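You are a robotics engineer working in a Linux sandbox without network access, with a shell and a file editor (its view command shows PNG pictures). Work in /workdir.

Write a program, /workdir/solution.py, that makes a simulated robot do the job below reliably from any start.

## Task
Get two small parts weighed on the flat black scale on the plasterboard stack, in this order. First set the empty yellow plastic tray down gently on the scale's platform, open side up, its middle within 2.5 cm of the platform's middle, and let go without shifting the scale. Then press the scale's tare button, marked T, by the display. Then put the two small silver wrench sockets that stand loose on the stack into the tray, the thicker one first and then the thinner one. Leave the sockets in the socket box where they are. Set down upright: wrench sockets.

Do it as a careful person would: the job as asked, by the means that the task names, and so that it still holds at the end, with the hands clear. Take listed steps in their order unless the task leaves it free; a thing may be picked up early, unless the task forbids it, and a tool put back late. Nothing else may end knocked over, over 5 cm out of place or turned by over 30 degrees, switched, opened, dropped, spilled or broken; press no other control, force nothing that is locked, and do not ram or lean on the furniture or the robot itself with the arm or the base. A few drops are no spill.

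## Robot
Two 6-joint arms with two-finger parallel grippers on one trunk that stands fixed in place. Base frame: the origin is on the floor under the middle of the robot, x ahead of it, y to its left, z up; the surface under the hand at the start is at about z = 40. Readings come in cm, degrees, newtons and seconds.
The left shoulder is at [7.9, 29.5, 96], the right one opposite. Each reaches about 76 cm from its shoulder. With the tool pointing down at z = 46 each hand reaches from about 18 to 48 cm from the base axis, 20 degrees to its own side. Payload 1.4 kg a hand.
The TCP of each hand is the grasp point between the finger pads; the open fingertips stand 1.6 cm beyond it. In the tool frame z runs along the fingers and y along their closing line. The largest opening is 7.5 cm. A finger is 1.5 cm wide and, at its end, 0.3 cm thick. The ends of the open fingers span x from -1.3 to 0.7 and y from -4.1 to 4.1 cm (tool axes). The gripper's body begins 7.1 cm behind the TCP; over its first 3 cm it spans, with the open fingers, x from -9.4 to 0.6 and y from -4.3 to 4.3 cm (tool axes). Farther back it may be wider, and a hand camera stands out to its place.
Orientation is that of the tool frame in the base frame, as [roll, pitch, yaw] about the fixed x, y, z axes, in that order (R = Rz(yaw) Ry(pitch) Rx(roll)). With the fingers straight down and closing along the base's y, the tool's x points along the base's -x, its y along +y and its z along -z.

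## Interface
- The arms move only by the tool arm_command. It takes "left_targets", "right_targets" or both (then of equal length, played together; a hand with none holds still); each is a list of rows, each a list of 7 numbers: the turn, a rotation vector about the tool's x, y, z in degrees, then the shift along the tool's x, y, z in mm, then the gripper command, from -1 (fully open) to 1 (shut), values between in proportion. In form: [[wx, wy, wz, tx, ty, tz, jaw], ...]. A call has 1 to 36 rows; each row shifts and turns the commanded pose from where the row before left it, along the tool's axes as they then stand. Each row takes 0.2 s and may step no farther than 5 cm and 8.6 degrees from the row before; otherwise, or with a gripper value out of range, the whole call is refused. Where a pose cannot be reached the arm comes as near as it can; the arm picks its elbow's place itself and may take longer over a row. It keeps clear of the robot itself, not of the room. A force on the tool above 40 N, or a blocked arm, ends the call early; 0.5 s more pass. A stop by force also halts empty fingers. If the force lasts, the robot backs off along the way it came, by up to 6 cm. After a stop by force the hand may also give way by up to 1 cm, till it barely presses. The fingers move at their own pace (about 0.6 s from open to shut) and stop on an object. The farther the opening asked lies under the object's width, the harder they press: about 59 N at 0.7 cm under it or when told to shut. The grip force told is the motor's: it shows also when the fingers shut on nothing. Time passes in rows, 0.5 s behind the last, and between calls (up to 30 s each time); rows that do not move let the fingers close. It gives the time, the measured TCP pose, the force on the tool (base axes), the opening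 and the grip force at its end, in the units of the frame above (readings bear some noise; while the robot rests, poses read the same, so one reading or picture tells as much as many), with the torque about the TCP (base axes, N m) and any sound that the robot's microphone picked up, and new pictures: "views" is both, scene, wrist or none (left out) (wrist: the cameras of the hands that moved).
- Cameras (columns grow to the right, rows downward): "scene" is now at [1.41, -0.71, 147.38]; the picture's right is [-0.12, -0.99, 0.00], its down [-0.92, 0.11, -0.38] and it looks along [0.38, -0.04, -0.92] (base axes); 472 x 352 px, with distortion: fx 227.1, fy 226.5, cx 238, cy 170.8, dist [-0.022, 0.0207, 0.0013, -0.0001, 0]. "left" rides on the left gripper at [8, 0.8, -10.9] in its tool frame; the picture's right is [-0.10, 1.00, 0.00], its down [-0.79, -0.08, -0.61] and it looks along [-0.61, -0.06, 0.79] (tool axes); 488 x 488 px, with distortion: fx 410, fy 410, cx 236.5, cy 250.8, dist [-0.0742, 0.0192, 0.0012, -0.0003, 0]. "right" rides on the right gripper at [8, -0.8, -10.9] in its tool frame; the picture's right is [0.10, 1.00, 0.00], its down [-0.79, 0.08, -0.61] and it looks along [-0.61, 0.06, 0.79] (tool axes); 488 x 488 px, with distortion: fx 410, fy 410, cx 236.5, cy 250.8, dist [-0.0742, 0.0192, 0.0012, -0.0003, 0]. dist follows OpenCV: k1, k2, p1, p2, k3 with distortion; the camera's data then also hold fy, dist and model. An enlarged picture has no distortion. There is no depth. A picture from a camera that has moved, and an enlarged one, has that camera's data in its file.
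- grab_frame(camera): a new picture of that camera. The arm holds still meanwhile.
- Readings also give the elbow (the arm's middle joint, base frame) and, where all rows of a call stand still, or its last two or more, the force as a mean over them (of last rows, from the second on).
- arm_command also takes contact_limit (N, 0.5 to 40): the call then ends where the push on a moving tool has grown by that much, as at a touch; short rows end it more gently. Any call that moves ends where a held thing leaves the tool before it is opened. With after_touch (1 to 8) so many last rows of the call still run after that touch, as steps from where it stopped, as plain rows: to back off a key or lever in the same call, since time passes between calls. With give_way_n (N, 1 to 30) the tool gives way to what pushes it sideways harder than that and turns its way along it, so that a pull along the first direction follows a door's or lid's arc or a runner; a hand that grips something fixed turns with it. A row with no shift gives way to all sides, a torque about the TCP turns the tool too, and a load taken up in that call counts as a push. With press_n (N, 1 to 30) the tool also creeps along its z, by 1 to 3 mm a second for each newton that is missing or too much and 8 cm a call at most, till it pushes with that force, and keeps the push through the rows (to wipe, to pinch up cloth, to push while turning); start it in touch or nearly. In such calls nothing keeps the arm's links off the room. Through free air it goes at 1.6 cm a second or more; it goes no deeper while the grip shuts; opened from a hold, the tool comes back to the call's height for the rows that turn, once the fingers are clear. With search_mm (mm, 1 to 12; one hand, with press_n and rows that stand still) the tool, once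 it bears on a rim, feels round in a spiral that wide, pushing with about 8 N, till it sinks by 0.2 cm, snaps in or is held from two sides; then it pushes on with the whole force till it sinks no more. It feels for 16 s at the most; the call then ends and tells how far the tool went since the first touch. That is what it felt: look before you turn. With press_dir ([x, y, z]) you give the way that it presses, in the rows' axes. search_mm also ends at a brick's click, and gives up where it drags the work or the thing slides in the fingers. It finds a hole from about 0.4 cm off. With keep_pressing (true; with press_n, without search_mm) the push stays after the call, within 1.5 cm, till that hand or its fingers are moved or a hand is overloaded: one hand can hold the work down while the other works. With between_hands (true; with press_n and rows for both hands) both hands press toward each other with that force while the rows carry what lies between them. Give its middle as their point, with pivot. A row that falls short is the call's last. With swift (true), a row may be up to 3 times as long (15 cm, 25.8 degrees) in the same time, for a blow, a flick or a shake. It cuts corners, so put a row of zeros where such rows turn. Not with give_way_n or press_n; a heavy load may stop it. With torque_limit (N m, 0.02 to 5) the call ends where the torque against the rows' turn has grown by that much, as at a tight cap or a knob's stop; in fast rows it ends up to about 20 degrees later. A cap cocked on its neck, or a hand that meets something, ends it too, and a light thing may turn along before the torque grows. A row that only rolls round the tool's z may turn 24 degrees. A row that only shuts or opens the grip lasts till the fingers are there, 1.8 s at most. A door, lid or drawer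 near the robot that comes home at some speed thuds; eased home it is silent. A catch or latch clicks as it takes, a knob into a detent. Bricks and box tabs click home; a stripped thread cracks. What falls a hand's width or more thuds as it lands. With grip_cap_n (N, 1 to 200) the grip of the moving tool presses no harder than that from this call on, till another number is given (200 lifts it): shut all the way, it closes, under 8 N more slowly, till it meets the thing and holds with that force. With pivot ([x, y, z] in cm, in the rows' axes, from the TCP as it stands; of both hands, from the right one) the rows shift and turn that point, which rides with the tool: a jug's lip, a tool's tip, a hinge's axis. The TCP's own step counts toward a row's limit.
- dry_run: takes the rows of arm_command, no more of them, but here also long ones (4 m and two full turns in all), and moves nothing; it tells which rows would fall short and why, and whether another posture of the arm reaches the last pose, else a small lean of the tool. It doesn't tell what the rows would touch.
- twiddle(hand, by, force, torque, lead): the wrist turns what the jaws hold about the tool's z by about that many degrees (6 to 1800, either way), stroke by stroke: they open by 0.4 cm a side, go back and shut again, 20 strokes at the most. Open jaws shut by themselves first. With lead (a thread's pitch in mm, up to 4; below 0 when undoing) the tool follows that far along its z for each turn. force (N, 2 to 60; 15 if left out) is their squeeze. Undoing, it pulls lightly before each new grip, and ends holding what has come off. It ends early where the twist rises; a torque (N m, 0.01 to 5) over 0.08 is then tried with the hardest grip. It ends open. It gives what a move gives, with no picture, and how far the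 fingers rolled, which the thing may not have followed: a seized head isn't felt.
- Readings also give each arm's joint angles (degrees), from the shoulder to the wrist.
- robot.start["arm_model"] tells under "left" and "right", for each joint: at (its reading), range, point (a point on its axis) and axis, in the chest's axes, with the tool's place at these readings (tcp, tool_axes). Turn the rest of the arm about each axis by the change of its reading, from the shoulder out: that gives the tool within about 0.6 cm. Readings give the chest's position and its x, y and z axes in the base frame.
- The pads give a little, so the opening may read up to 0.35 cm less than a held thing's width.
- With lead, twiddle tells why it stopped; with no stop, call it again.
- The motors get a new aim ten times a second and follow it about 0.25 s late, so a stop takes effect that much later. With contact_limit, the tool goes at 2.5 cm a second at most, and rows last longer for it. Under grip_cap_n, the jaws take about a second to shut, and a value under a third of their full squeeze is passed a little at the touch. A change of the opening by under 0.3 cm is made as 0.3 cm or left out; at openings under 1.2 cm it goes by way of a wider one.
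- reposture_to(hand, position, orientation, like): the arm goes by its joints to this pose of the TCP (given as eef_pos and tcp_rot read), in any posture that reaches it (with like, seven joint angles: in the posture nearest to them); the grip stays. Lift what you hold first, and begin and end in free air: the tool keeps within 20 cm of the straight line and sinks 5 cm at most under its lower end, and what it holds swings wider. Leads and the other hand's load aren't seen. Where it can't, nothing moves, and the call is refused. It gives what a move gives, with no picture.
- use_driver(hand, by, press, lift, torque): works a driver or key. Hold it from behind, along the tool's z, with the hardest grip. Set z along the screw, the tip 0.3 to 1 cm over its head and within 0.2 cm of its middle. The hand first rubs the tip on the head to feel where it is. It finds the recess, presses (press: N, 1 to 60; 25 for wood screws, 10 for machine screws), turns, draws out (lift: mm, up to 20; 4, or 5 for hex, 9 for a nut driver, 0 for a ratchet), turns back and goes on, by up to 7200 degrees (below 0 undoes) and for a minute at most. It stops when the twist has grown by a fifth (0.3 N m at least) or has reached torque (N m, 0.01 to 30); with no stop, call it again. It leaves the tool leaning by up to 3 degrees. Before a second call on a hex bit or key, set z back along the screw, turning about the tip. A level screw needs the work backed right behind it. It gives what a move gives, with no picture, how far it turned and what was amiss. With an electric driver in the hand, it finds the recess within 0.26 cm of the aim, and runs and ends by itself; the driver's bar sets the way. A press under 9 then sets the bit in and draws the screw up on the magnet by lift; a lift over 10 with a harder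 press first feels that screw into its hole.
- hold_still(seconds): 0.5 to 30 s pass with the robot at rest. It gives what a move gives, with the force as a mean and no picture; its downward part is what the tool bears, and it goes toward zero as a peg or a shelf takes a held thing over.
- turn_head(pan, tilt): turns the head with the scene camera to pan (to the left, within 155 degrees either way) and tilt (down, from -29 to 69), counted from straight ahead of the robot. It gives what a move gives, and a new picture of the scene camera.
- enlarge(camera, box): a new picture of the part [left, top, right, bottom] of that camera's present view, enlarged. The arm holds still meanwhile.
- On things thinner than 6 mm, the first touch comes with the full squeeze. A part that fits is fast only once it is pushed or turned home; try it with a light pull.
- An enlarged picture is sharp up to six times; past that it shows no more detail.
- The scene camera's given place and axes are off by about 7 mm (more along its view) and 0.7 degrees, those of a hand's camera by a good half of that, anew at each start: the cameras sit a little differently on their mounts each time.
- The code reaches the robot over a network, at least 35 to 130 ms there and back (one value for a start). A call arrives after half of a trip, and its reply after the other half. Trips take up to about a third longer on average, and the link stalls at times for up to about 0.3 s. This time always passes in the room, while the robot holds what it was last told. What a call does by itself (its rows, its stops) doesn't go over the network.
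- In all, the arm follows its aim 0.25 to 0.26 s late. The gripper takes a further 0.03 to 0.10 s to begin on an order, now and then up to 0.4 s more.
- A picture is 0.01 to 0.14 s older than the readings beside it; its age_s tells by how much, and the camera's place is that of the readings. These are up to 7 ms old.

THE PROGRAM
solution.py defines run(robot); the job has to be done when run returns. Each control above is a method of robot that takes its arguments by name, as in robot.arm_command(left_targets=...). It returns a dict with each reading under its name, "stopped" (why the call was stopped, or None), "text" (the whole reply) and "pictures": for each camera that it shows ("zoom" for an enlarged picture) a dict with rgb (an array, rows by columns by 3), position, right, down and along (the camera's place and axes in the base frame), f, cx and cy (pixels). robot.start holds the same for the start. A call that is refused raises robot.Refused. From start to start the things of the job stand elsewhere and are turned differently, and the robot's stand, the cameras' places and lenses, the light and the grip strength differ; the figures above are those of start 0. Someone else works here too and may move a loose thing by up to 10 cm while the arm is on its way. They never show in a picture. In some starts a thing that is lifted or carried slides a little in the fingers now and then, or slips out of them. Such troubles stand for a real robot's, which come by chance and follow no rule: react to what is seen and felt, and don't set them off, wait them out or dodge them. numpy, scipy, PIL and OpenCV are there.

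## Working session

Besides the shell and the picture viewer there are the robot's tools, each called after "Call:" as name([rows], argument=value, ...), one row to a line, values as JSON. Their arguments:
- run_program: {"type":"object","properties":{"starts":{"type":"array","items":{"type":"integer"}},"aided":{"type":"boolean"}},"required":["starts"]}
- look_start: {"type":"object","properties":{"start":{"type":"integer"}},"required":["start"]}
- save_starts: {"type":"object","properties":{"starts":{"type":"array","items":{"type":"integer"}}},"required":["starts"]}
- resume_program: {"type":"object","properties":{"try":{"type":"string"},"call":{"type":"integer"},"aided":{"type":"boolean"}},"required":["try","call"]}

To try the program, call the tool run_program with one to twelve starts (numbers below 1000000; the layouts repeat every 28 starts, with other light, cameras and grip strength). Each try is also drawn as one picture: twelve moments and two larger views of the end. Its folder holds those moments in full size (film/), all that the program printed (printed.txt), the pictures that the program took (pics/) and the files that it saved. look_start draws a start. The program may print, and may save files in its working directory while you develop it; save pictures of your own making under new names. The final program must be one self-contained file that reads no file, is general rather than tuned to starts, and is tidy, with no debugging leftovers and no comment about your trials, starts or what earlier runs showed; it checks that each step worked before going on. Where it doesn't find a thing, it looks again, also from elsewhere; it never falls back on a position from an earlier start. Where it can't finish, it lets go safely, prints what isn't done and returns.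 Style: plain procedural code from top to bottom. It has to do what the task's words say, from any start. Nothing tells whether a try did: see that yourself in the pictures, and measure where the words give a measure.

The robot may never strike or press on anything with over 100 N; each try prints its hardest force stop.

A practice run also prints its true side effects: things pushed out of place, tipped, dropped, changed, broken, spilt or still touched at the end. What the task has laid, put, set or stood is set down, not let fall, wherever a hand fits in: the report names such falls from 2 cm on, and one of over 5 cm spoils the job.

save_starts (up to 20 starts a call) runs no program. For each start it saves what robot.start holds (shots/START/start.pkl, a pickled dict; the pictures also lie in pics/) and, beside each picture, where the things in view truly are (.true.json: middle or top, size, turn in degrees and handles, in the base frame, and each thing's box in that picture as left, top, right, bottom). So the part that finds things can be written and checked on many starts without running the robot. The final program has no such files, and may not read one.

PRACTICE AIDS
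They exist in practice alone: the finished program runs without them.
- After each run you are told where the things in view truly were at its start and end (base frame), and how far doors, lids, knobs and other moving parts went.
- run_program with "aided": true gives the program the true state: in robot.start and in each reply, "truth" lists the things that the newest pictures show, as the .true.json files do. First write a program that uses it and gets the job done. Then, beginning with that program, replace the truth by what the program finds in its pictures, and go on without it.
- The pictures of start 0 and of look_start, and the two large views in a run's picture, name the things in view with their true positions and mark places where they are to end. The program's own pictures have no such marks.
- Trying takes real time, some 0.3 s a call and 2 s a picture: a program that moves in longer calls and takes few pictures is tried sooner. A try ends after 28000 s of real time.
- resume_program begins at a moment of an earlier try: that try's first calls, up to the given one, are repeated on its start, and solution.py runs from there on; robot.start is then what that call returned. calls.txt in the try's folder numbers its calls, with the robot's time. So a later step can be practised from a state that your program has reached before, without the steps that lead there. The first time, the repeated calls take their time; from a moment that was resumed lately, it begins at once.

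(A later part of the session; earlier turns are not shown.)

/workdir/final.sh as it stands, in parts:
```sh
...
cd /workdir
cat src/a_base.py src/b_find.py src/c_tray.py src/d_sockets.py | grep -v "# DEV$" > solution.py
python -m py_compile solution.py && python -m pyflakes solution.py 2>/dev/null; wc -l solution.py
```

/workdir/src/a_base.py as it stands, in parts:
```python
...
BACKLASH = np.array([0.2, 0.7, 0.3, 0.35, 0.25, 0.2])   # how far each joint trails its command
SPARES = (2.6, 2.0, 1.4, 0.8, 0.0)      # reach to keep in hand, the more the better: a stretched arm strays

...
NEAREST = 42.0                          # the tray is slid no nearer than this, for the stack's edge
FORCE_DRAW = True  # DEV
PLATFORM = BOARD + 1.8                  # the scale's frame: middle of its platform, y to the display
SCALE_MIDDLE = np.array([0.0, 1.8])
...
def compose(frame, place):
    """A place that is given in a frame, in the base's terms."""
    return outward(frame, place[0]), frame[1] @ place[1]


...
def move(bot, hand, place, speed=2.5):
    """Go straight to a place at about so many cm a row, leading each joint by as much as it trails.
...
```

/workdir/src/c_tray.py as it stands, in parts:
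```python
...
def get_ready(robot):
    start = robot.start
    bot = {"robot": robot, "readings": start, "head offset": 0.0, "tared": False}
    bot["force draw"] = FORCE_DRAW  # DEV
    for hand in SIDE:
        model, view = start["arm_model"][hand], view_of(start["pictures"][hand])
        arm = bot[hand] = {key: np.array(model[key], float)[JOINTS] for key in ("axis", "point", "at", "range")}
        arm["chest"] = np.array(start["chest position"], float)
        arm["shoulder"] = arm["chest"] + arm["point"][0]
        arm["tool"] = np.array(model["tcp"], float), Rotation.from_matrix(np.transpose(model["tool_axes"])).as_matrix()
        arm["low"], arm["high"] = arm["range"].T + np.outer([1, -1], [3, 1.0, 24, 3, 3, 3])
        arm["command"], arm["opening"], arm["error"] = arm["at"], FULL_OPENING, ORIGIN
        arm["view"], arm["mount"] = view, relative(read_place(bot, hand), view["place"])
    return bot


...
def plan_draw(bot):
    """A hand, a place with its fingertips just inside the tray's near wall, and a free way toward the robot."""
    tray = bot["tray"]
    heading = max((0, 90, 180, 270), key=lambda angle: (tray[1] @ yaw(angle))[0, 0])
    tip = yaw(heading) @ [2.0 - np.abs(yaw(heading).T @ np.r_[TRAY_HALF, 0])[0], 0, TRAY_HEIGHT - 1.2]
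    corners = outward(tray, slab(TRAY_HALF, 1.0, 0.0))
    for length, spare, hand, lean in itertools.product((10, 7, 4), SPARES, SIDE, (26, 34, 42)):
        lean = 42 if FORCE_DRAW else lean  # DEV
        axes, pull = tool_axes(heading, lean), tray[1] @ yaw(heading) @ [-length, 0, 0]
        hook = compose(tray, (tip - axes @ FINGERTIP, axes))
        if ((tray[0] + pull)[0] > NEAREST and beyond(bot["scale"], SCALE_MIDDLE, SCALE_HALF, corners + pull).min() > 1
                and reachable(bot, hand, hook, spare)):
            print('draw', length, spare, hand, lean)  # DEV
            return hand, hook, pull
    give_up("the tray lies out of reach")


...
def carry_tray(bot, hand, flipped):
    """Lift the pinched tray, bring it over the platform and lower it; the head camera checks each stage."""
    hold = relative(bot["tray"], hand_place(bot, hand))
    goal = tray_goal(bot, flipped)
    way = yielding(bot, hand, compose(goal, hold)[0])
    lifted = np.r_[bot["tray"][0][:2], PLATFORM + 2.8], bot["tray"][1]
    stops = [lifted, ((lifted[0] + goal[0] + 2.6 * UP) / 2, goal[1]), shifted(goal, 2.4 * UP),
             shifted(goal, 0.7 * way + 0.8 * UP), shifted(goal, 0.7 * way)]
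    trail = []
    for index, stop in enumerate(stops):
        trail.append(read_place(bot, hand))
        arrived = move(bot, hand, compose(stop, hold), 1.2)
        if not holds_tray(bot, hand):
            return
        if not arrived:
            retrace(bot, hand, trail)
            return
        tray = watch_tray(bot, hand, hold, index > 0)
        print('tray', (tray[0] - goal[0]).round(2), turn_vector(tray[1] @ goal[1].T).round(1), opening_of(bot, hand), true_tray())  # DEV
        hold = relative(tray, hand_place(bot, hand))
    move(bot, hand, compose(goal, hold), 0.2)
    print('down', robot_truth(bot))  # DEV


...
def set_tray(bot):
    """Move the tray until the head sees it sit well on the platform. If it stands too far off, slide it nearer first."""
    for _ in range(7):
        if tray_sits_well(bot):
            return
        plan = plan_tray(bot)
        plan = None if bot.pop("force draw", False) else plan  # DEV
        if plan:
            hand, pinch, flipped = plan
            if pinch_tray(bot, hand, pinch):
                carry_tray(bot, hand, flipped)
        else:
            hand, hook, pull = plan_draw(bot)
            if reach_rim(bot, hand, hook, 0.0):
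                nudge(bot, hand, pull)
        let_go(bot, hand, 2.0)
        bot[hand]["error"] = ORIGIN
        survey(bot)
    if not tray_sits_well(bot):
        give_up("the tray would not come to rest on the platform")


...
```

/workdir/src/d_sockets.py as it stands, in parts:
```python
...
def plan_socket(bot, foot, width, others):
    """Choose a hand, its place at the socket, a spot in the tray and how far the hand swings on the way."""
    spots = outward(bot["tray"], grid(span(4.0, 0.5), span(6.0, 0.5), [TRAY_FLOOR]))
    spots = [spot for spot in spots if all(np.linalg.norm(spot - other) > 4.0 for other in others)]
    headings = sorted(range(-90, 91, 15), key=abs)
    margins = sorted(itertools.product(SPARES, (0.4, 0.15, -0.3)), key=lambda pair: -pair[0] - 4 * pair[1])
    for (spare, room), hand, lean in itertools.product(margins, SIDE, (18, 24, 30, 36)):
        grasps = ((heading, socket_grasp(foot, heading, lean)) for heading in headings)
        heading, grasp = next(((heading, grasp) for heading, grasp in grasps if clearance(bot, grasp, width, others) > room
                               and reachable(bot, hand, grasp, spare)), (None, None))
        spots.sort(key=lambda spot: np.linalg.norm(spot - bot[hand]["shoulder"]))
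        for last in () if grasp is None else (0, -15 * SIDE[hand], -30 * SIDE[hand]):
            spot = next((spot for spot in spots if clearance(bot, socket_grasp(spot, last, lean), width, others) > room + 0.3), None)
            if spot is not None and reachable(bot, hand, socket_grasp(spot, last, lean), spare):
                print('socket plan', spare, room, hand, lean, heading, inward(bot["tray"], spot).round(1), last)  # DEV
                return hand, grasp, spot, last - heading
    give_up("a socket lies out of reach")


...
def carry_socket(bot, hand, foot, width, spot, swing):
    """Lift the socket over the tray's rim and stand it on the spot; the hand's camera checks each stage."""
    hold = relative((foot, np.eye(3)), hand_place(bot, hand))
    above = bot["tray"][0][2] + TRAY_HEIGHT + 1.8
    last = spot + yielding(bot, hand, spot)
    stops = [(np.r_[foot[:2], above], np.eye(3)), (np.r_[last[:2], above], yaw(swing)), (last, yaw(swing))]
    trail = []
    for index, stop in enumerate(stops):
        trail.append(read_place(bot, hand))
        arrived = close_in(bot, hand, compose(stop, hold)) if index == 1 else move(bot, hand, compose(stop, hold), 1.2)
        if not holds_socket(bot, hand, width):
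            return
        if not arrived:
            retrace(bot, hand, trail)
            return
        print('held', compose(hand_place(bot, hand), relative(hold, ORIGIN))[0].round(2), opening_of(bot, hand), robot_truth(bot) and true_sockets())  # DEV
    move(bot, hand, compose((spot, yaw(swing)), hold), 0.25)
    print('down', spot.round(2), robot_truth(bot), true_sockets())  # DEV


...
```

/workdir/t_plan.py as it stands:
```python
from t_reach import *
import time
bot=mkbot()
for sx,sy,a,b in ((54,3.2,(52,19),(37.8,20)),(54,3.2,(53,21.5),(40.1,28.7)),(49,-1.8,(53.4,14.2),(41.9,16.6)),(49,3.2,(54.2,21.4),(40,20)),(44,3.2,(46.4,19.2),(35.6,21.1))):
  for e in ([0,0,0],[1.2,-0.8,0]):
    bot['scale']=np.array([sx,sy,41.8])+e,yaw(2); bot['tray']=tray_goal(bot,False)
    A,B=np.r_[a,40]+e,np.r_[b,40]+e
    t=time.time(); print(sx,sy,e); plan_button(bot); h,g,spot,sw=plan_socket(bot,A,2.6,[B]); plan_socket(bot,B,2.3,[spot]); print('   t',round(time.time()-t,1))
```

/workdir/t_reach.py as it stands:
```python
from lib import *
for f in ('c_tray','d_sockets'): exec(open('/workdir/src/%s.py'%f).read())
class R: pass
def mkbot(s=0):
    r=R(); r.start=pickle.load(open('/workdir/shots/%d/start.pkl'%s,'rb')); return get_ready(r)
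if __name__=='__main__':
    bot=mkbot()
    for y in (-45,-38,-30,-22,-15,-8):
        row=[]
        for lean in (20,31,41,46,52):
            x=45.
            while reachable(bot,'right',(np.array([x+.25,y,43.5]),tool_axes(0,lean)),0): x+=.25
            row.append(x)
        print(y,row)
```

```bash
cd /workdir && python - <<'EOF'
p='src/a_base.py'; s=open(p).read()
s=s.replace('FORCE_DRAW = True  # DEV\n','')
s=s.replace('SPARES = (2.6, 2.0, 1.4, 0.8, 0.0)      # reach to keep in hand, the more the better: a stretched arm strays',
            'SPARES = (4.0, 3.2, 2.5, 1.9, 1.4, 0.8, 0.0)   # reach to keep in reserve: a stretched arm strays')
open(p,'w').write(s)
p='src/c_tray.py'; s=open(p).read()
s=s.replace('''        lean = 42 if FORCE_DRAW else lean  # DEV\n''','').replace('''    bot["force draw"] = FORCE_DRAW  # DEV\n''','').replace('''        plan = None if bot.pop("force draw", False) else plan  # DEV\n''','')
s=s.replace("arrived = move(bot, hand, compose(stop, hold), 1.2)","arrived = move(bot, hand, compose(stop, hold), 1.2 if index < 3 else 0.6)")
open(p,'w').write(s)
p='src/d_sockets.py'; s=open(p).read()
s=s.replace('''    margins = sorted(itertools.product(SPARES, (0.4, 0.15, -0.3)), key=lambda pair: -pair[0] - 4 * pair[1])
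    for (spare, room), hand, lean in''','''    margins = [(0.4, spare) for spare in SPARES if spare > 1] + list(itertools.product((0.15, -0.3), SPARES))
    for (room, spare), hand, lean in''')
s=s.replace("else move(bot, hand, compose(stop, hold), 1.2)","else move(bot, hand, compose(stop, hold), 0.7)")
open(p,'w').write(s)
EOF
python t_plan.py
```

```text
54 3.2 [0, 0, 0]
button plan 4.0 27 left
socket plan 2.5 0.4 left 36 0 [-3.5  5.5  0.4] 0
socket plan 1.4 0.15 left 36 0 [-4.   1.5  0.4] 0
   t 3.7
54 3.2 [1.2, -0.8, 0]
button plan 3.2 27 left
socket plan 1.9 0.4 left 36 0 [-3.5  5.5  0.4] 0
socket plan 0.8 0.15 left 36 0 [-4.   1.5  0.4] 0
   t 4.5
54 3.2 [0, 0, 0]
button plan 4.0 27 left
socket plan 2.5 0.4 left 36 0 [-3.5  5.5  0.4] 0
socket plan 1.4 0.15 left 36 0 [-4.   1.5  0.4] 0
   t 3.8
54 3.2 [1.2, -0.8, 0]
button plan 3.2 27 left
socket plan 1.9 0.4 left 36 -15 [-3.5  5.5  0.4] 0
socket plan 0.8 0.15 left 36 0 [-4.   1.5  0.4] 0
   t 4.5
49 -1.8 [0, 0, 0]
button plan 4.0 21 left
socket plan 1.4 0.4 left 36 -15 [-3.5  5.5  0.4] 0
socket plan 2.5 0.4 left 36 0 [0.5 5.  0.4] -30
   t 2.4
49 -1.8 [1.2, -0.8, 0]
button plan 4.0 27 left
socket plan 0.0 0.15 left 36 0 [-4.   6.   0.4] 0
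socket plan 1.4 0.4 left 36 0 [-0.   5.5  0.4] -15
   t 5.5
49 3.2 [0, 0, 0]
button plan 4.0 15 left
socket plan 1.9 0.4 left 36 0 [-3.5  5.5  0.4] 0
socket plan 4.0 0.4 left 36 0 [0.5 5.  0.4] -30
   t 1.3
49 3.2 [1.2, -0.8, 0]
button plan 4.0 21 left
socket plan 0.8 0.15 left 36 0 [-4.   6.   0.4] 0
socket plan 3.2 0.4 left 36 0 [-3.5  1.5  0.4] 0
   t 4.3
44 3.2 [0, 0, 0]
button plan 4.0 15 left
socket plan 4.0 0.4 left 24 0 [-4.   5.5  0.4] 0
socket plan 4.0 0.4 left 18 0 [-4.   1.   0.4] 0
   t 0.1
44 3.2 [1.2, -0.8, 0]
button plan 4.0 15 left
socket plan 4.0 0.4 left 24 -15 [-4.   5.5  0.4] 0
socket plan 4.0 0.4 left 24 0 [-4.   1.   0.4] 0
   t 0.1
```

```bash
cd /workdir && ls && wc -l src/*.py && cat build.sh final.sh && cat src/a_base.py
```

```text
__pycache__
an1.py
an2.py
an3.py
an4.py
an5.py
an6.py
an7.py
an8.py
brief.sh
build.sh
dbg.py
dev_last.py
dev_tail.py
final.sh
geo.py
kin.py
lib.py
lib0.py
mm.py
mont.py
pics
pts.pkl
runs
shots
show.sh
sock_data.py
solution.py
src
start0
summ.py
t_cal.py
t_err.py
t_find.py
t_head.py
t_head2.py
t_held.py
t_lag.py
t_miss.py
t_mount.py
t_moved.py
t_panel.py
t_plan.py
t_reach.py
t_reach2.py
t_rough.py
t_show.py
t_sing.py
t_slack.py
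t_slide.py
t_sock.py
t_tilt.py
t_track.py
t_tray.py
t_truth.py
t_warm.py
tab.py
tab.txt
tips.pkl
v
  472 src/a_base.py
  187 src/b_find.py
  249 src/c_tray.py
  151 src/d_sockets.py
   21 src/x_body.py
   29 src/x_collect.py
   14 src/x_lag.py
   30 src/x_tray.py
 1153 total
#!/bin/bash
cd /workdir
cat "$@" dbg.py dev_tail.py > solution.py
python -m py_compile solution.py
#!/bin/bash
cd /workdir
cat src/a_base.py src/b_find.py src/c_tray.py src/d_sockets.py | grep -v "# DEV$" > solution.py
python -m py_compile solution.py && python -m pyflakes solution.py 2>/dev/null; wc -l solution.py
"""Set the yellow tray on the scale, press tare, then stand the two loose sockets in the tray.

Lengths are in cm and angles in degrees. A "place" is a pair (position, rotation matrix) in the
base frame. The head camera finds the things; a hand's own camera guides the last centimetres,
because the arm's readings are only roughly true. Things are measured by fitting the outlines of
simple shapes to the pictures.
"""
import itertools

import cv2
import numpy as np
from scipy.spatial.transform import Rotation

UP = np.array([0.0, 0.0, 1.0])
BOARD = 40.0                            # height of the stack's top
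ORIGIN = np.zeros(3), np.eye(3)
SIDE = {"left": 1, "right": -1}
JOINTS = [0, 1, 3, 4, 5, 6]             # the entries of the joint readings that move
BACKLASH = np.array([0.2, 0.7, 0.3, 0.35, 0.25, 0.2])   # how far each joint trails its command
SPARES = (4.0, 3.2, 2.5, 1.9, 1.4, 0.8, 0.0)   # reach to keep in reserve: a stretched arm strays

TRAY_HALF = np.array([7.0, 10.0])       # the tray's frame: middle of its underside, y lengthwise
TRAY_HEIGHT = 4.5
TRAY_FLOOR = 0.4
TRAY_SHIFT = np.array([-0.9, -1.45, 0.0])  # toward the robot and away from the button
NEAREST = 42.0                          # the tray is slid no nearer than this, for the stack's edge
PLATFORM = BOARD + 1.8                  # the scale's frame: middle of its platform, y to the display
SCALE_MIDDLE = np.array([0.0, 1.8])
SCALE_HALF = np.array([8.5, 11.0])
DISPLAY = np.array([0.0, 10.4, 0.0])
DISPLAY_HALF = np.array([3.0, 1.2])
BUTTON = np.array([-5.4, 10.4, 0.3])
SOCKET_HEIGHT = 2.6
SOCKET_WIDTHS = (2.6, 2.3)

FULL_OPENING = 7.5
FINGERTIP = np.array([0.6, 0.0, 1.65])  # in the tool frame: the corner that is lowest when the tool leans
PAD = np.array([-0.2, 0.0, 0.6])        # the point between the pads that goes on a socket's axis
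# The outline of a finger as its camera sees it: (x, distance from the pad's face, z) in the tool frame.
FINGER = np.array([[0.6, 1.1, -1.9], [0.6, 0.7, -0.9], [0.6, 0.55, 0.0], [0.6, 0.27, 1.62],
                   [0.6, 0.0, 1.68], [-0.55, 0.0, 1.62], [-1.2, 0.0, 1.25], [-1.95, 0.0, 0.25]])


class Stuck(Exception):
    """A step that could not be done."""


def give_up(reason):
    raise Stuck(reason)


# ---------------------------------------------------------------- geometry

def turn(vector):
    return cv2.Rodrigues(np.radians(np.asarray(vector, float)))[0]


def turn_vector(rotation):
    return Rotation.from_matrix(rotation).as_rotvec(degrees=True)


def yaw(angle):
    return turn([0, 0, angle])


def heading_of(vector):
    return np.degrees(np.arctan2(vector[1], vector[0]))


def tool_axes(heading, lean, sideways=0.0):
    """Fingers down, leaning toward the heading and to its left; the camera trails behind."""
    return yaw(heading) @ turn([sideways, 0, 0]) @ turn([0, -lean, 0]) @ np.diag([-1.0, 1.0, -1.0])


def outward(place, points):
    return np.asarray(points, float) @ place[1].T + place[0]


def inward(place, points):
    return (np.asarray(points, float) - place[0]) @ place[1]


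def compose(frame, place):
    """A place that is given in a frame, in the base's terms."""
    return outward(frame, place[0]), frame[1] @ place[1]


def relative(frame, place):
    """A place in the terms of a frame."""
    return inward(frame, place[0]), frame[1].T @ place[1]


def shifted(place, shift):
    return place[0] + shift, place[1]


def grid(*axes):
    return np.stack(np.meshgrid(*axes, indexing="ij"), -1).reshape(-1, len(axes))


def span(reach, step):
    return np.arange(-reach, reach + step / 2, step)


def slab(half, radius, z, middle=(0.0, 0.0)):
    """Points round a level rectangle with rounded corners."""
    angles = np.radians(np.linspace(0, 90, 9))
    inner = np.asarray(half, float) - radius
    arc = inner + radius * np.c_[np.cos(angles), np.sin(angles)]
    steps = np.linspace(0, 1, 6, endpoint=False)
    quarter = np.r_[arc, np.c_[np.full(6, half[0]), steps * inner[1]], np.c_[steps * inner[0], np.full(6, half[1])]]
    points = np.concatenate([quarter * signs for signs in itertools.product((1, -1), repeat=2)])
    return np.c_[points + middle[:2], np.full(len(points), z)]


def disc(width, z):
    return slab((width / 2, width / 2), width / 2, z)


# A shape is a list of convex parts: (points, 1 if the part is brighter than what is round it, else -1).
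# Outlines more than 0.5 below a shape's origin are left out: shadows and reflections blur them.
TRAY_SHAPE = [(np.r_[slab(TRAY_HALF, 1.0, TRAY_HEIGHT), slab(TRAY_HALF - 0.1, 1.0, 0.5),
                     slab(TRAY_HALF - 0.5, 0.8, 0.0)], 1)]
PANEL_SHAPE = [(slab(DISPLAY_HALF, 0.0, 0.0, DISPLAY), 1),
               (slab((0.38, 0.09), 0.0, BUTTON[2], BUTTON + [0, -0.38, 0]), 1),
               (slab((0.1, 0.46), 0.0, BUTTON[2], BUTTON), 1)]
SCALE_SHAPE = PANEL_SHAPE + [(np.r_[slab(SCALE_HALF - 0.13, 1.8, -0.1, SCALE_MIDDLE),
                                    slab(SCALE_HALF - 0.2, 1.8, -1.6, SCALE_MIDDLE)], -1)]


def socket_shape(width, lowest, margin):
    """A socket from that height up, grown by a margin, in a frame at the middle of its foot."""
    return [(np.r_[disc(width + 2 * margin, lowest - margin), disc(width + 2 * margin, SOCKET_HEIGHT - 0.12),
                   disc(width - 0.2, SOCKET_HEIGHT + margin)], 1)]


# ---------------------------------------------------------------- arms

def forward(arm, angles):
    """The tool's place at these joint angles, and how it shifts and turns with each of them."""
    frame, spins, pivots = (arm["chest"], np.eye(3)), [], []
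    for axis, point, change in zip(arm["axis"], arm["point"], angles - arm["at"]):
        spins.append(frame[1] @ axis)
        pivots.append(outward(frame, point))
        turned = frame[1] @ turn(axis * change)
        frame = pivots[-1] - turned @ point, turned
    place = compose(frame, arm["tool"])
    return place, np.r_[np.cross(spins, place[0] - np.array(pivots)).T, 15 * np.transpose(spins)]


def solve(arm, place, angles):
    """Joint angles, near the given ones, that bring the tool as near as can be to a place; and the miss in cm."""
    for _ in range(25):
        (position, rotation), slopes = forward(arm, angles)
        miss = np.r_[place[0] - position, 15 * cv2.Rodrigues(place[1] @ rotation.T)[0].ravel()]
        if np.linalg.norm(miss) < 0.01:
            break
        push = slopes.T @ miss
        slopes = slopes * ~((angles <= arm["low"]) & (push < 0) | (angles >= arm["high"]) & (push > 0))
        step = np.degrees(np.linalg.solve(slopes.T @ slopes + 0.3 * np.eye(6), slopes.T @ miss))
        angles = np.clip(angles + step / max(1, np.abs(step).max() / 25), arm["low"], arm["high"])
    return angles, np.linalg.norm(miss)


def read_place(bot, hand):
    readings = bot["readings"]
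    return (np.array(readings[hand + "_eef_pos"], float),
            Rotation.from_euler("xyz", readings[hand + "_tcp_rot"], degrees=True).as_matrix())


def read_angles(bot, hand):
    return solve(bot[hand], read_place(bot, hand), np.array(bot["readings"][hand + "_joint angles"])[JOINTS])[0]


def hand_place(bot, hand):
    """The tool's place as read, put right by the error that the cameras have found."""
    return compose(read_place(bot, hand), bot[hand]["error"])


def align(bot, hand, seen, known):
    """Learn a hand's error from a thing that, going by the hand, is at seen, while it is known to be elsewhere."""
    bot[hand]["error"] = relative(read_place(bot, hand), compose(known, relative(seen, hand_place(bot, hand))))


def as_read(bot, hand, place):
    return compose(place, relative(bot[hand]["error"], ORIGIN))


def reachable(bot, hand, place, spare):
    """Whether the hand can take this place, and also one that lies so much farther off."""
    position, rotation = place
    away = position - bot[hand]["shoulder"]
    farther = position + spare * away / np.linalg.norm(away)
    return all(solve(bot[hand], (point, rotation), bot[hand]["at"])[1] < 0.05 for point in (farther, position))


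def opening_of(bot, hand):
    return bot["readings"][hand + "_grip_width"]


def play(bot, hand, rows, **options):
    """Run rows of six numbers with the present opening; tell whether they ran to their end."""
    arm = bot[hand]
    rows = [[float(value) for value in row] + [1 - 2 * arm["opening"] / FULL_OPENING] for row in rows]
    for first in range(0, len(rows), 36):
        bot["readings"] = bot["robot"].arm_command(**{hand + "_targets": rows[first:first + 36]}, **options)
        if bot["readings"]["stopped"]:
            arm["command"] = read_angles(bot, hand)
            return False
    angles = read_angles(bot, hand)
    arm["command"] = angles + np.clip(arm["command"] - angles, -BACKLASH, BACKLASH)
    return True


def move(bot, hand, place, speed=2.5):
    """Go straight to a place at about so many cm a row, leading each joint by as much as it trails.

    Where the joints have to turn far for a short way, the move is slowed, or the arm would swing.
    A hand that is held up on its way down is taken back. Tells whether the move went well.
    """
    arm, start, angles = bot[hand], read_place(bot, hand), read_angles(bot, hand)
    goal = as_read(bot, hand, place)
    shift, spin = relative(start, goal)
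    spin, sweep = turn_vector(spin), np.abs(solve(arm, goal, angles)[0] - angles).max()
    count = int(np.ceil(max(np.linalg.norm(shift) / speed, np.linalg.norm(spin) / min(2.5 * speed, 5.0),
                            sweep / max(1.5 * speed, 1.0), 2)))
    shares = (1 - np.cos(np.linspace(0, np.pi, count + 1))) / 2
    rows, first_command = [], arm["command"]
    commanded = forward(arm, first_command)[0]
    for share, stride in zip(shares[1:], np.diff(shares)):
        before, angles = angles, solve(arm, compose(start, (share * shift, turn(share * spin))), angles)[0]
        arm["command"] = angles + BACKLASH * np.clip((angles - before) / stride / 0.12, -1, 1)
        last, commanded = commanded, forward(arm, arm["command"])[0]
        step = relative(last, commanded)
        row = np.r_[turn_vector(step[1]), 10 * step[0]]
        parts = int(max(np.linalg.norm(row[:3]) / 8.5, np.linalg.norm(row[3:]) / 49)) + 1
        rows += [row / parts] * parts
    if not play(bot, hand, rows):
        return False
    if read_place(bot, hand)[0][2] < commanded[0][2] + 3.2:
        return True
    print('held up')  # DEV
    arm["command"] = first_command
    play(bot, hand, -np.array(rows[::-1]))
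    return False


def nudge(bot, hand, shift, speed=1.0):
    return move(bot, hand, shifted(hand_place(bot, hand), shift), speed)


def grip(bot, hand, opening, **options):
    bot[hand]["opening"] = float(np.clip(opening, 0, FULL_OPENING))
    play(bot, hand, np.zeros((2, 6)), **options)
    return opening_of(bot, hand)


def press_down(bot, hand, force, rows=5):
    """Let the hand creep straight down until it bears on something with about that force."""
    direction = read_place(bot, hand)[1].T @ -UP
    play(bot, hand, np.zeros((rows, 6)), press_n=force, press_dir=[float(value) for value in direction])


def yielding(bot, hand, point):
    """The way that the hand gives for each cm that it is pushed up. A thing set down along it is not dragged."""
    away = point - bot[hand]["shoulder"]
    return np.r_[-away[2] * away[:2] / (away[:2] @ away[:2]), 1.0]


def retrace(bot, hand, trail):
    """Carry a thing back through the places that the hand has read on its way."""
    bot[hand]["error"] = ORIGIN
    for place in trail[::-1]:
        move(bot, hand, place, 0.8)


def overhead(place):
    """A waypoint above a place that is clear of the things on the stack and of the robot's shoulder."""
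    position = place[0] - 5 * place[1][:, 2]
    return np.array([max(position[0], 34), position[1], max(place[0][2], BOARD + 17)]), place[1]


def park(bot, hand):
    """Rise clear of everything and wait at the side, out of the head camera's way."""
    if hand_place(bot, hand)[0][2] < BOARD + 16:
        move(bot, hand, overhead(hand_place(bot, hand)), 2.0)
    move(bot, hand, (np.array([30, 45 * SIDE[hand], BOARD + 32]), tool_axes(0, 0)), 3.0)


# ---------------------------------------------------------------- pictures

def view_of(picture):
    """A picture without distortion, with its camera's place and lens."""
    lens = np.array([[picture["f"], 0, picture["cx"]], [0, picture.get("fy", picture["f"]), picture["cy"]], [0, 0, 1.0]])
    rgb = np.ascontiguousarray(picture["rgb"])
    if "dist" in picture:
        rgb = cv2.undistort(rgb, lens, np.array(picture["dist"], float))
    rotation = Rotation.from_matrix(np.transpose([picture["right"], picture["down"], picture["along"]])).as_matrix()
    return {"rgb": rgb.astype(np.float32), "lens": lens, "place": (np.array(picture["position"], float), rotation)}


def project(view, points):
    seen = inward(view["place"], points)
    return seen[..., :2] / np.maximum(seen[..., 2:], 0.1) * np.diag(view["lens"])[:2] + view["lens"][:2, 2]


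def sample(image, pixels):
    flat = pixels.reshape(-1, 2).astype(np.float32)
    padded = np.resize(flat, (len(flat) // 1000 + 1, 1000, 2))
    values = cv2.remap(image, padded, None, cv2.INTER_LINEAR, borderMode=cv2.BORDER_REPLICATE)
    return values.reshape(-1, *image.shape[2:])[:len(flat)].reshape(pixels.shape[:-1] + image.shape[2:])


def box_round(view, points):
    """The box of the picture's own proportions that holds these points, for an enlargement."""
    size = np.array(view["rgb"].shape[1::-1])
    pixels = project(view, points)
    half = size / 2 * np.clip((np.ptp(pixels, axis=0) / size).max(), 1 / 6, 1)
    middle = np.clip((pixels.min(0) + pixels.max(0)) / 2, half, size - half)
    return [int(value) for value in np.r_[middle - half, middle + half]]


def head_view(bot, middle, half):
    """An enlarged picture from the head of the square round a point."""
    box = box_round(bot["scene"], middle + np.c_[grid([-1, 1], [-1, 1]) * half, np.zeros(4)])
    view = view_of(bot["robot"].enlarge(camera="scene", box=box)["pictures"]["zoom"])
    return dict(view, place=compose(view["place"], (bot["head offset"] * UP, np.eye(3))))


def camera_place(bot, hand):
    return compose(hand_place(bot, hand), bot[hand]["mount"])


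def hand_view(bot, hand, points=None):
    """A picture from a hand, enlarged round the points if any are given, with the fingers masked."""
    if points is None:
        view = view_of(bot["robot"].grab_frame(camera=hand)["pictures"][hand])
    else:
        box = box_round(dict(bot[hand]["view"], place=camera_place(bot, hand)), points)
        view = view_of(bot["robot"].enlarge(camera=hand, box=box)["pictures"]["zoom"])
    view["place"] = camera_place(bot, hand)
    view["hidden"] = np.zeros(view["rgb"].shape[:2], np.uint8)
    bulk = np.r_[FINGER, [[0.6, 2.9, -5.5], [0.6, 0.0, -5.5], [-8.0, 0.0, -7.0], [-8.0, 2.9, -7.0]]]
    for side in (1, -1):
        corners = (bulk + [0, opening_of(bot, hand) / 2, 0]) * [1, side, 1]
        pixels = project(view, outward(hand_place(bot, hand), corners)).astype(np.int32)
        cv2.fillConvexPoly(view["hidden"], cv2.convexHull(pixels), 1)
    view["hidden"] = cv2.dilate(view["hidden"], np.ones((13, 13), np.uint8))
    return view


def top_view(view, image, middle, half, step):
    """The image as seen from straight above at the middle's height, and the point under each pixel."""
    xs, ys = span(half[0], step), span(half[1], step)
    points = (middle + grid(xs, ys, [0.0])).reshape(len(xs), len(ys), 3)
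    return sample(image, project(view, points)), points


def blur(image, width):
    return cv2.GaussianBlur(image, (0, 0), width)


def lightness(view):
    return blur(np.log(view["rgb"].mean(2) + 12), 0.8)


def yellowness(view):
    """From 0 on the board to 1 on the tray."""
    red, green, blue = cv2.split(blur(view["rgb"], 0.8))
    return np.clip(((np.minimum(red, green) - blue) / (red + green + blue + 20) - 0.08) / 0.14, 0, 1)


def glitter(view, level, gap):
    """From 0 on plain surfaces to 1 on edges so many times sharper than the grain, with gaps between them filled."""
    slopes = np.gradient(blur(lightness(view), 0.5))
    sharp = np.minimum(np.hypot(*slopes), np.hypot(*[slope - blur(slope, 4) for slope in slopes]))
    edges = np.clip(sharp / (level * max(0.004, float(np.median(sharp)))) - 0.5, 0, 1)
    brush = cv2.getStructuringElement(cv2.MORPH_ELLIPSE, (int(gap) | 1, int(gap) | 1))
    return blur(cv2.morphologyEx(edges, cv2.MORPH_CLOSE, brush), 0.8)


def outline(view, shape, place, spacing=4.0):
    """Visible points on the outlines of a shape's parts: in its frame, as pixels, and the way to the darker side."""
    found = []
    for corners, sign in shape:
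        corners = corners[inward(view["place"], outward(place, corners))[:, 2] > 2]
        if len(corners) < 3:
            continue
        pixels = project(view, outward(place, corners))
        ring = cv2.convexHull(pixels.astype(np.float32), returnPoints=False)[:, 0]
        edges = pixels[np.roll(ring, -1)] - pixels[ring]
        lengths = np.linalg.norm(edges, axis=1) + 1e-9
        marks = np.arange(0, lengths.sum(), max(spacing, lengths.sum() / 1500))
        index = np.searchsorted(np.cumsum(lengths), marks, side="right")
        share = ((np.cumsum(lengths)[index] - marks) / lengths[index])[:, None]
        points = share * corners[ring[index]] + (1 - share) * corners[np.roll(ring, -1)[index]]
        found.append(np.c_[points, sign * edges[index, ::-1] * [1, -1] / lengths[index, None]])
    found = np.concatenate(found) if found else np.zeros((0, 5))
    pixels = project(view, outward(place, found[:, :3]))
    keep = ((pixels > 6) & (pixels < np.array(view["rgb"].shape[1::-1]) - 7)).all(1) & (found[:, 2] > -0.5)
    if "hidden" in view:
        keep &= sample(view["hidden"], pixels) == 0
    return found[keep, :3], pixels[keep], found[keep, 3:]


def contrasts(view, image, shape, place, shifts, width, most):
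    """For each shift of the shape, how well its outline parts bright from dark, from -1 to 1."""
    points, _, normals = outline(view, shape, place)
    if len(points) < 10:
        return np.zeros(len(shifts))
    every = len(points) // 80 + 1
    pixels = project(view, outward(place, points[::every]) + shifts[:, None])
    across = width * normals[::every]
    return np.clip((sample(image, pixels - across) - sample(image, pixels + across)) / most, -1, 1).mean(1)


def seek(view, image, shape, place, shifts, width, most):
    return place[0] + shifts[contrasts(view, image, shape, place, shifts, width, most).argmax()], place[1]


def fit(view, image, shape, place, spread, reaches, least):
    """Move a shape until its outline lies on the image's edges.

    The spread tells how far it may shift along and turn about each base axis. The edges are
    sought within the given reaches (pixels), one after the other, and must be as steep as least.
    Returns the new place and the share of the visible outline that lies on an edge.
    """
    def moved(change):
        return place[0] + change[:3] * spread[:3], turn(change[3:] * spread[3:]) @ place[1]

    spread, change, support = np.array(spread, float), np.zeros(6), 0.0
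    for reach in reaches:
        points, pixels, normals = outline(view, shape, moved(change))
        if len(points) < 12:
            return moved(change), 0.0
        steps = span(reach, 0.5)
        slopes = -2 * np.gradient(sample(image, pixels[:, None] + steps[:, None] * normals[:, None]), axis=1)
        slopes = cv2.blur(slopes, (3, 1))
        edges = pixels + steps[(slopes * (1 - 0.4 * (steps / reach) ** 2)).argmax(1), None] * normals
        steep = slopes.max(1) > least

        def misses(trial):
            return ((project(view, outward(moved(trial), points)) - edges) * normals).sum(1)

        for _ in range(4):
            miss = misses(change)
            gains = np.transpose([(misses(change + 1e-3 * unit) - miss) / 1e-3 for unit in np.eye(6)])
            weights = steep / (1 + (miss / (0.3 * reach)) ** 2) / 9
            change = change - np.linalg.solve(gains.T * weights @ gains + np.eye(6), gains.T @ (weights * miss) + change)
        support = float(np.mean(steep & (np.abs(misses(change)) < 2.0)))
    return moved(change), support


def calibrate_mount(bot, hand, views):
    """Find where a hand's camera truly sits from the open fingers, which stay put in its pictures."""
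    lights = [lightness(view) for view in views]
    line = np.concatenate([np.linspace(a, b, 6, endpoint=False) for a, b in zip(FINGER, FINGER[1:])])
    view = dict(views[0], place=bot[hand]["mount"])
    shift, worst = np.zeros(3), 0.0
    for reach, step in ((1.2, 0.1), (0.12, 0.02)):
        shifts = shift + grid(*[span(reach, step)] * 3)
        scores = []
        for side in (1, -1):
            points = (line + [0, FULL_OPENING / 2, 0]) * [1, side, 1]
            along = np.gradient(project(view, points), axis=0)
            across = 1.5 * side * along[:, ::-1] * [-1, 1] / np.linalg.norm(along, axis=1, keepdims=True)
            pixels = project(view, points - shifts[:, None])
            steps = [np.tanh((sample(light, pixels + across) - sample(light, pixels - across)) / 0.6) for light in lights]
            scores.append(np.max(np.mean(steps, axis=2), axis=0))
        best = np.argmax(scores[0] + scores[1] - 0.01 * (shifts ** 2).sum(1))
        shift, worst = shifts[best], min(scores[0][best], scores[1][best])
    return shift, worst
```

```bash
cd /workdir && cat src/b_find.py
```

```text
# ---------------------------------------------------------------- finding things from the head

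def blobs(mask, points, smallest):
    """Middle, long side, short side and heading of the long side of each patch in a top view."""
    count, labels = cv2.connectedComponents(mask.astype(np.uint8))
    found = []
    for label in np.nonzero(np.bincount(labels.ravel(), minlength=count)[1:] >= smallest)[0] + 1:
        middle, sides, angle = cv2.minAreaRect(points[labels == label][:, :2].astype(np.float32))
        found.append((np.array(middle), max(sides), min(sides), angle + 90 * (sides[1] > sides[0])))
    return found


def without_tray(view):
    hidden = cv2.dilate((yellowness(view) > 0.5).astype(np.uint8), np.ones((5, 5), np.uint8))
    return dict(view, hidden=np.maximum(hidden, view.get("hidden", hidden)))


def spot_scale(view, middle, half):
    """The scale's place, from its pale display and white T on the black top, or None."""
    light = lightness(view)
    view = without_tray(view)
    top, points = top_view(view, np.where(view["hidden"] > 0, np.percentile(light, 2), light).astype(np.float32),
                           np.r_[middle[:2], PLATFORM], half, 0.15)
    pale = cv2.morphologyEx(top, cv2.MORPH_TOPHAT, np.ones((23, 23), np.uint8)) > 0.55
    best, best_score = None, 0.65
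    for centre, length, width, angle in blobs(pale, points, 200):
        if abs(length - 2 * DISPLAY_HALF[0]) > 1.0 or not 1.4 < width < 3.2:
            continue
        for rotation in (yaw(angle), yaw(angle + 180)):
            place = np.r_[centre, PLATFORM] - rotation @ DISPLAY, rotation
            letter = sample(top, (outward(place, BUTTON + grid(span(0.4, 0.2), span(0.4, 0.2), [0])) - points[0, 0])[:, 1::-1] / 0.15)
            place, support = fit(view, light, SCALE_SHAPE, place, [1, 1, 0.01, 0.01, 0.01, 5], (6, 4, 3), 0.04)
            if np.ptp(letter) > 0.3 and support > best_score:
                best, best_score = place, support
    return best


def spot_tray(view, middle, half):
    """The place of the yellow patch that has the tray's size, standing at the middle's height, or None."""
    yellow = yellowness(view)
    top, points = top_view(view, yellow, middle + TRAY_HEIGHT * UP, half, 0.3)
    best, best_score = None, 0.5
    for centre, length, width, angle in blobs(top > 0.5, points, 1200):
        if not (16 < length < 26 and 11 < width < 20):
            continue
        place = np.r_[centre, middle[2]], yaw(angle % 180 - 90)
        place, support = fit(view, yellow, TRAY_SHAPE, place, [3, 3, 0.01, 0.01, 0.01, 10], (20, 12, 6, 3), 0.08)
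        if support > best_score:
            best, best_score = place, support
    return best


def face(bot, pan, tilt):
    if bot.get("head") != (pan, tilt):
        bot["readings"] = bot["robot"].turn_head(pan=pan, tilt=tilt)
        bot["scene"] = view_of(bot["readings"]["pictures"]["scene"])
        bot["head"] = pan, tilt


def search(bot, spot):
    """Find the scale or the tray in a wide picture, from one side after another, and measure it in a close one."""
    for pan, tilt, middle in ((0, 66, [48, 0]), (-30, 62, [48, -35]), (30, 62, [48, 35]), (0, 56, [65, 0])):
        face(bot, pan, tilt)
        middle, half = np.r_[middle, BOARD], np.array([28, 52])
        place = spot(head_view(bot, middle, half * [1, 0.9]), middle, half)
        if place is not None:
            place = spot(head_view(bot, place[0], 15), np.r_[place[0][:2], ground_at(bot, place[0])], (18, 18))
        if place is not None:
            return place
    return None


def ground_at(bot, point):
    """The height of the scale or of the board, whichever lies under a point."""
    return PLATFORM if "scale" in bot and beyond(bot["scale"], SCALE_MIDDLE, SCALE_HALF, point) < 0 else BOARD


def find_scale(bot):
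    """Find the scale, and from its known size how far along its view the head camera truly sits."""
    bot["scale"] = search(bot, spot_scale) or give_up("the scale was not found")
    view = head_view(bot, bot["scale"][0], 15)
    seen, support = fit(view, lightness(view), SCALE_SHAPE, bot["scale"], [4, 4, 4, 0.01, 0.01, 2], (8, 6, 4, 3), 0.04)
    if support > 0.7:
        bot["head offset"] = (bot["scale"][0] - seen[0]) @ view["place"][1][:, 2]


def survey(bot):
    """Measure the scale and the tray afresh. Returns the close picture of the scale."""
    face(bot, 0, 66)
    view = head_view(bot, bot["scale"][0], 17)
    scale, support = fit(without_tray(view), lightness(view), SCALE_SHAPE, bot["scale"],
                         [1, 1, 0.01, 0.01, 0.01, 3], (12, 8, 6, 4, 3), 0.04)
    if support < 0.55:
        scale = search(bot, spot_scale) or give_up("the scale was not found")
        view = head_view(bot, scale[0], 17)
    bot["scale"] = scale
    tray = spot_tray(view, scale[0], (16, 22))
    if tray is None or np.linalg.norm(tray[0] - scale[0]) > 6:
        tray = search(bot, spot_tray) or give_up("the tray was not found")
    bot["tray"] = tray
    return view


def shows_zero(view, scale):
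    """Whether the display's text is as short as "0 g"."""
    points = outward(scale, DISPLAY + grid(span(2.8, 0.05), span(0.45, 0.15) + 0.15, [0]))
    light = sample(lightness(view), project(view, points)).reshape(-1, 7)
    ink = np.percentile(light, 75) - light.min(1)
    columns = np.nonzero(ink > max(0.45 * ink.max(), 0.15))[0]
    print('display', round(float(ink.max()), 2), len(columns) and round(np.ptp(columns) * 0.05, 2))  # DEV
    return len(columns) > 0 and 2.0 < 0.05 * np.ptp(columns) < 3.4


def follow_tray(view, guess, spread, least):
    """The tray's place near a guess, or None. The spread tells how unsure its position, height and tilt are."""
    yellow = yellowness(view)
    sideways, height, tilt = spread
    sought = seek(view, yellow, TRAY_SHAPE, guess, grid(span(4, 0.4), span(4, 0.4), [0]), 6, 0.7)
    fits = [fit(view, yellow, TRAY_SHAPE, place, [sideways, sideways, height, tilt, tilt, 5], wide + (20, 12, 6, 4, 3), 0.08)
            for place, wide in itertools.product((guess, sought), ((), (50, 35)))]
    best = max(support for _, support in fits)
    print('tray support', np.round([support for _, support in fits], 2))  # DEV
    return next(place for place, support in fits if support > best - 0.03) if best > least else None


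def follow_socket(view, guess, width, reach):
    """A socket's place near a guess, from its polished mouth and then its whole outline, or None."""
    pixel = inward(view["place"], guess[0])[2] / view["lens"][0, 0]
    size = width / pixel
    image, mouth = glitter(view, 5, size / 5), socket_shape(width, SOCKET_HEIGHT - 0.15, 1.5 * pixel)
    place = seek(view, image, mouth, guess, grid(span(reach, 0.2), span(reach, 0.2), span(1.5, 0.75)), size / 10, 0.7)
    place, first = fit(view, image, mouth, place, [2, 2, 2, 3, 3, 0.01], size * np.array([0.2, 0.12, 0.06, 0.04]), 0.08)
    place, second = fit(view, glitter(view, 3, 7), socket_shape(width, -0.03, 1.5 * pixel), place,
                        [1, 1, 1, 4, 4, 0.01], (10, 6, 4, 3), 0.06)
    print('socket support', round(first, 2), round(second, 2), turn_vector(place[1] @ guess[1].T).round(1))  # DEV
    return place if first > 0.3 and second > 0.45 else None


def spot_sockets(view, middle, half, ground, least):
    """Foot and bore of each socket that stands on the ground's height: a round dark hole in a bright rim."""
    step, bores = 0.08, np.arange(1.2, 2.4, 0.08)
    top, points = top_view(view, lightness(view), np.r_[middle[:2], ground + SOCKET_HEIGHT], half, step)
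    slopes = np.array(np.gradient(top)) / step
    slopes /= np.linalg.norm(slopes, axis=0) + 0.8
    offsets = np.array(np.meshgrid(span(1.6, step), span(1.6, step), indexing="ij"))
    distance = np.linalg.norm(offsets, axis=0) + 1e-6
    rings = [np.exp(-((distance - bore / 2) / 0.06) ** 2) for bore in bores]
    scores = np.array([sum(cv2.filter2D(slope, -1, offset / distance * ring / ring.sum())
                           for slope, offset in zip(slopes, offsets)) for ring in rings])
    best, found = scores.max(0), []
    for row, column in np.argwhere((best == cv2.dilate(best, np.ones((25, 25)))) & (best > least)):
        bore = np.average(bores, weights=np.maximum(scores[:, row, column] - 0.7 * best[row, column], 0))
        pixel = project(view, points[row, column])
        if 1.38 < bore < 2.05 and ((pixel > 20) & (pixel < np.array(view["rgb"].shape[1::-1]) - 20)).all():
            found.append((points[row, column] - SOCKET_HEIGHT * UP, bore))
            print('hole', found[-1][0].round(1), round(bore, 2), round(float(best[row, column]), 2))  # DEV
    return found


def beyond(place, middle, half, points):
    """How far points lie outside a level rectangle in a frame; negative within it."""
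    excess = np.abs(inward(place, points)[..., :2] - middle) - half
    return np.linalg.norm(np.maximum(excess, 0), axis=-1) + np.minimum(excess.max(-1), 0)


def sockets_in_tray(bot):
    tray = bot["tray"]
    found = spot_sockets(head_view(bot, tray[0], 12), tray[0], (13, 13), tray[0][2] + TRAY_FLOOR, 0.6)
    return [socket for socket in found if beyond(tray, 0, TRAY_HALF, socket[0]) < -1]


def loose_sockets(bot, wanted):
    """The sockets that stand on the stack, the widest first; the search spreads from beside the scale's display."""
    beside = outward(bot["scale"], [-9, 22, 0])
    tiles = sorted(grid([34, 54], [-45, -15, 15, 45], [BOARD]), key=lambda tile: np.linalg.norm(tile - beside))
    found = []
    for (pan, tilt), tile in itertools.product(((0, 66), (30, 62), (-30, 62)), [beside] + tiles):
        face(bot, pan, tilt)
        for foot, bore in spot_sockets(head_view(bot, tile, 12), tile, (16, 22), BOARD, 0.66):
            if (beyond(bot["scale"], SCALE_MIDDLE, SCALE_HALF, foot) > 0.5
                    and all(np.linalg.norm(foot - other[0]) > 2 for other in found)):
                found.append((foot, bore))
        if len(found) >= wanted:
            break
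    return sorted(found, key=lambda socket: -socket[1])
```

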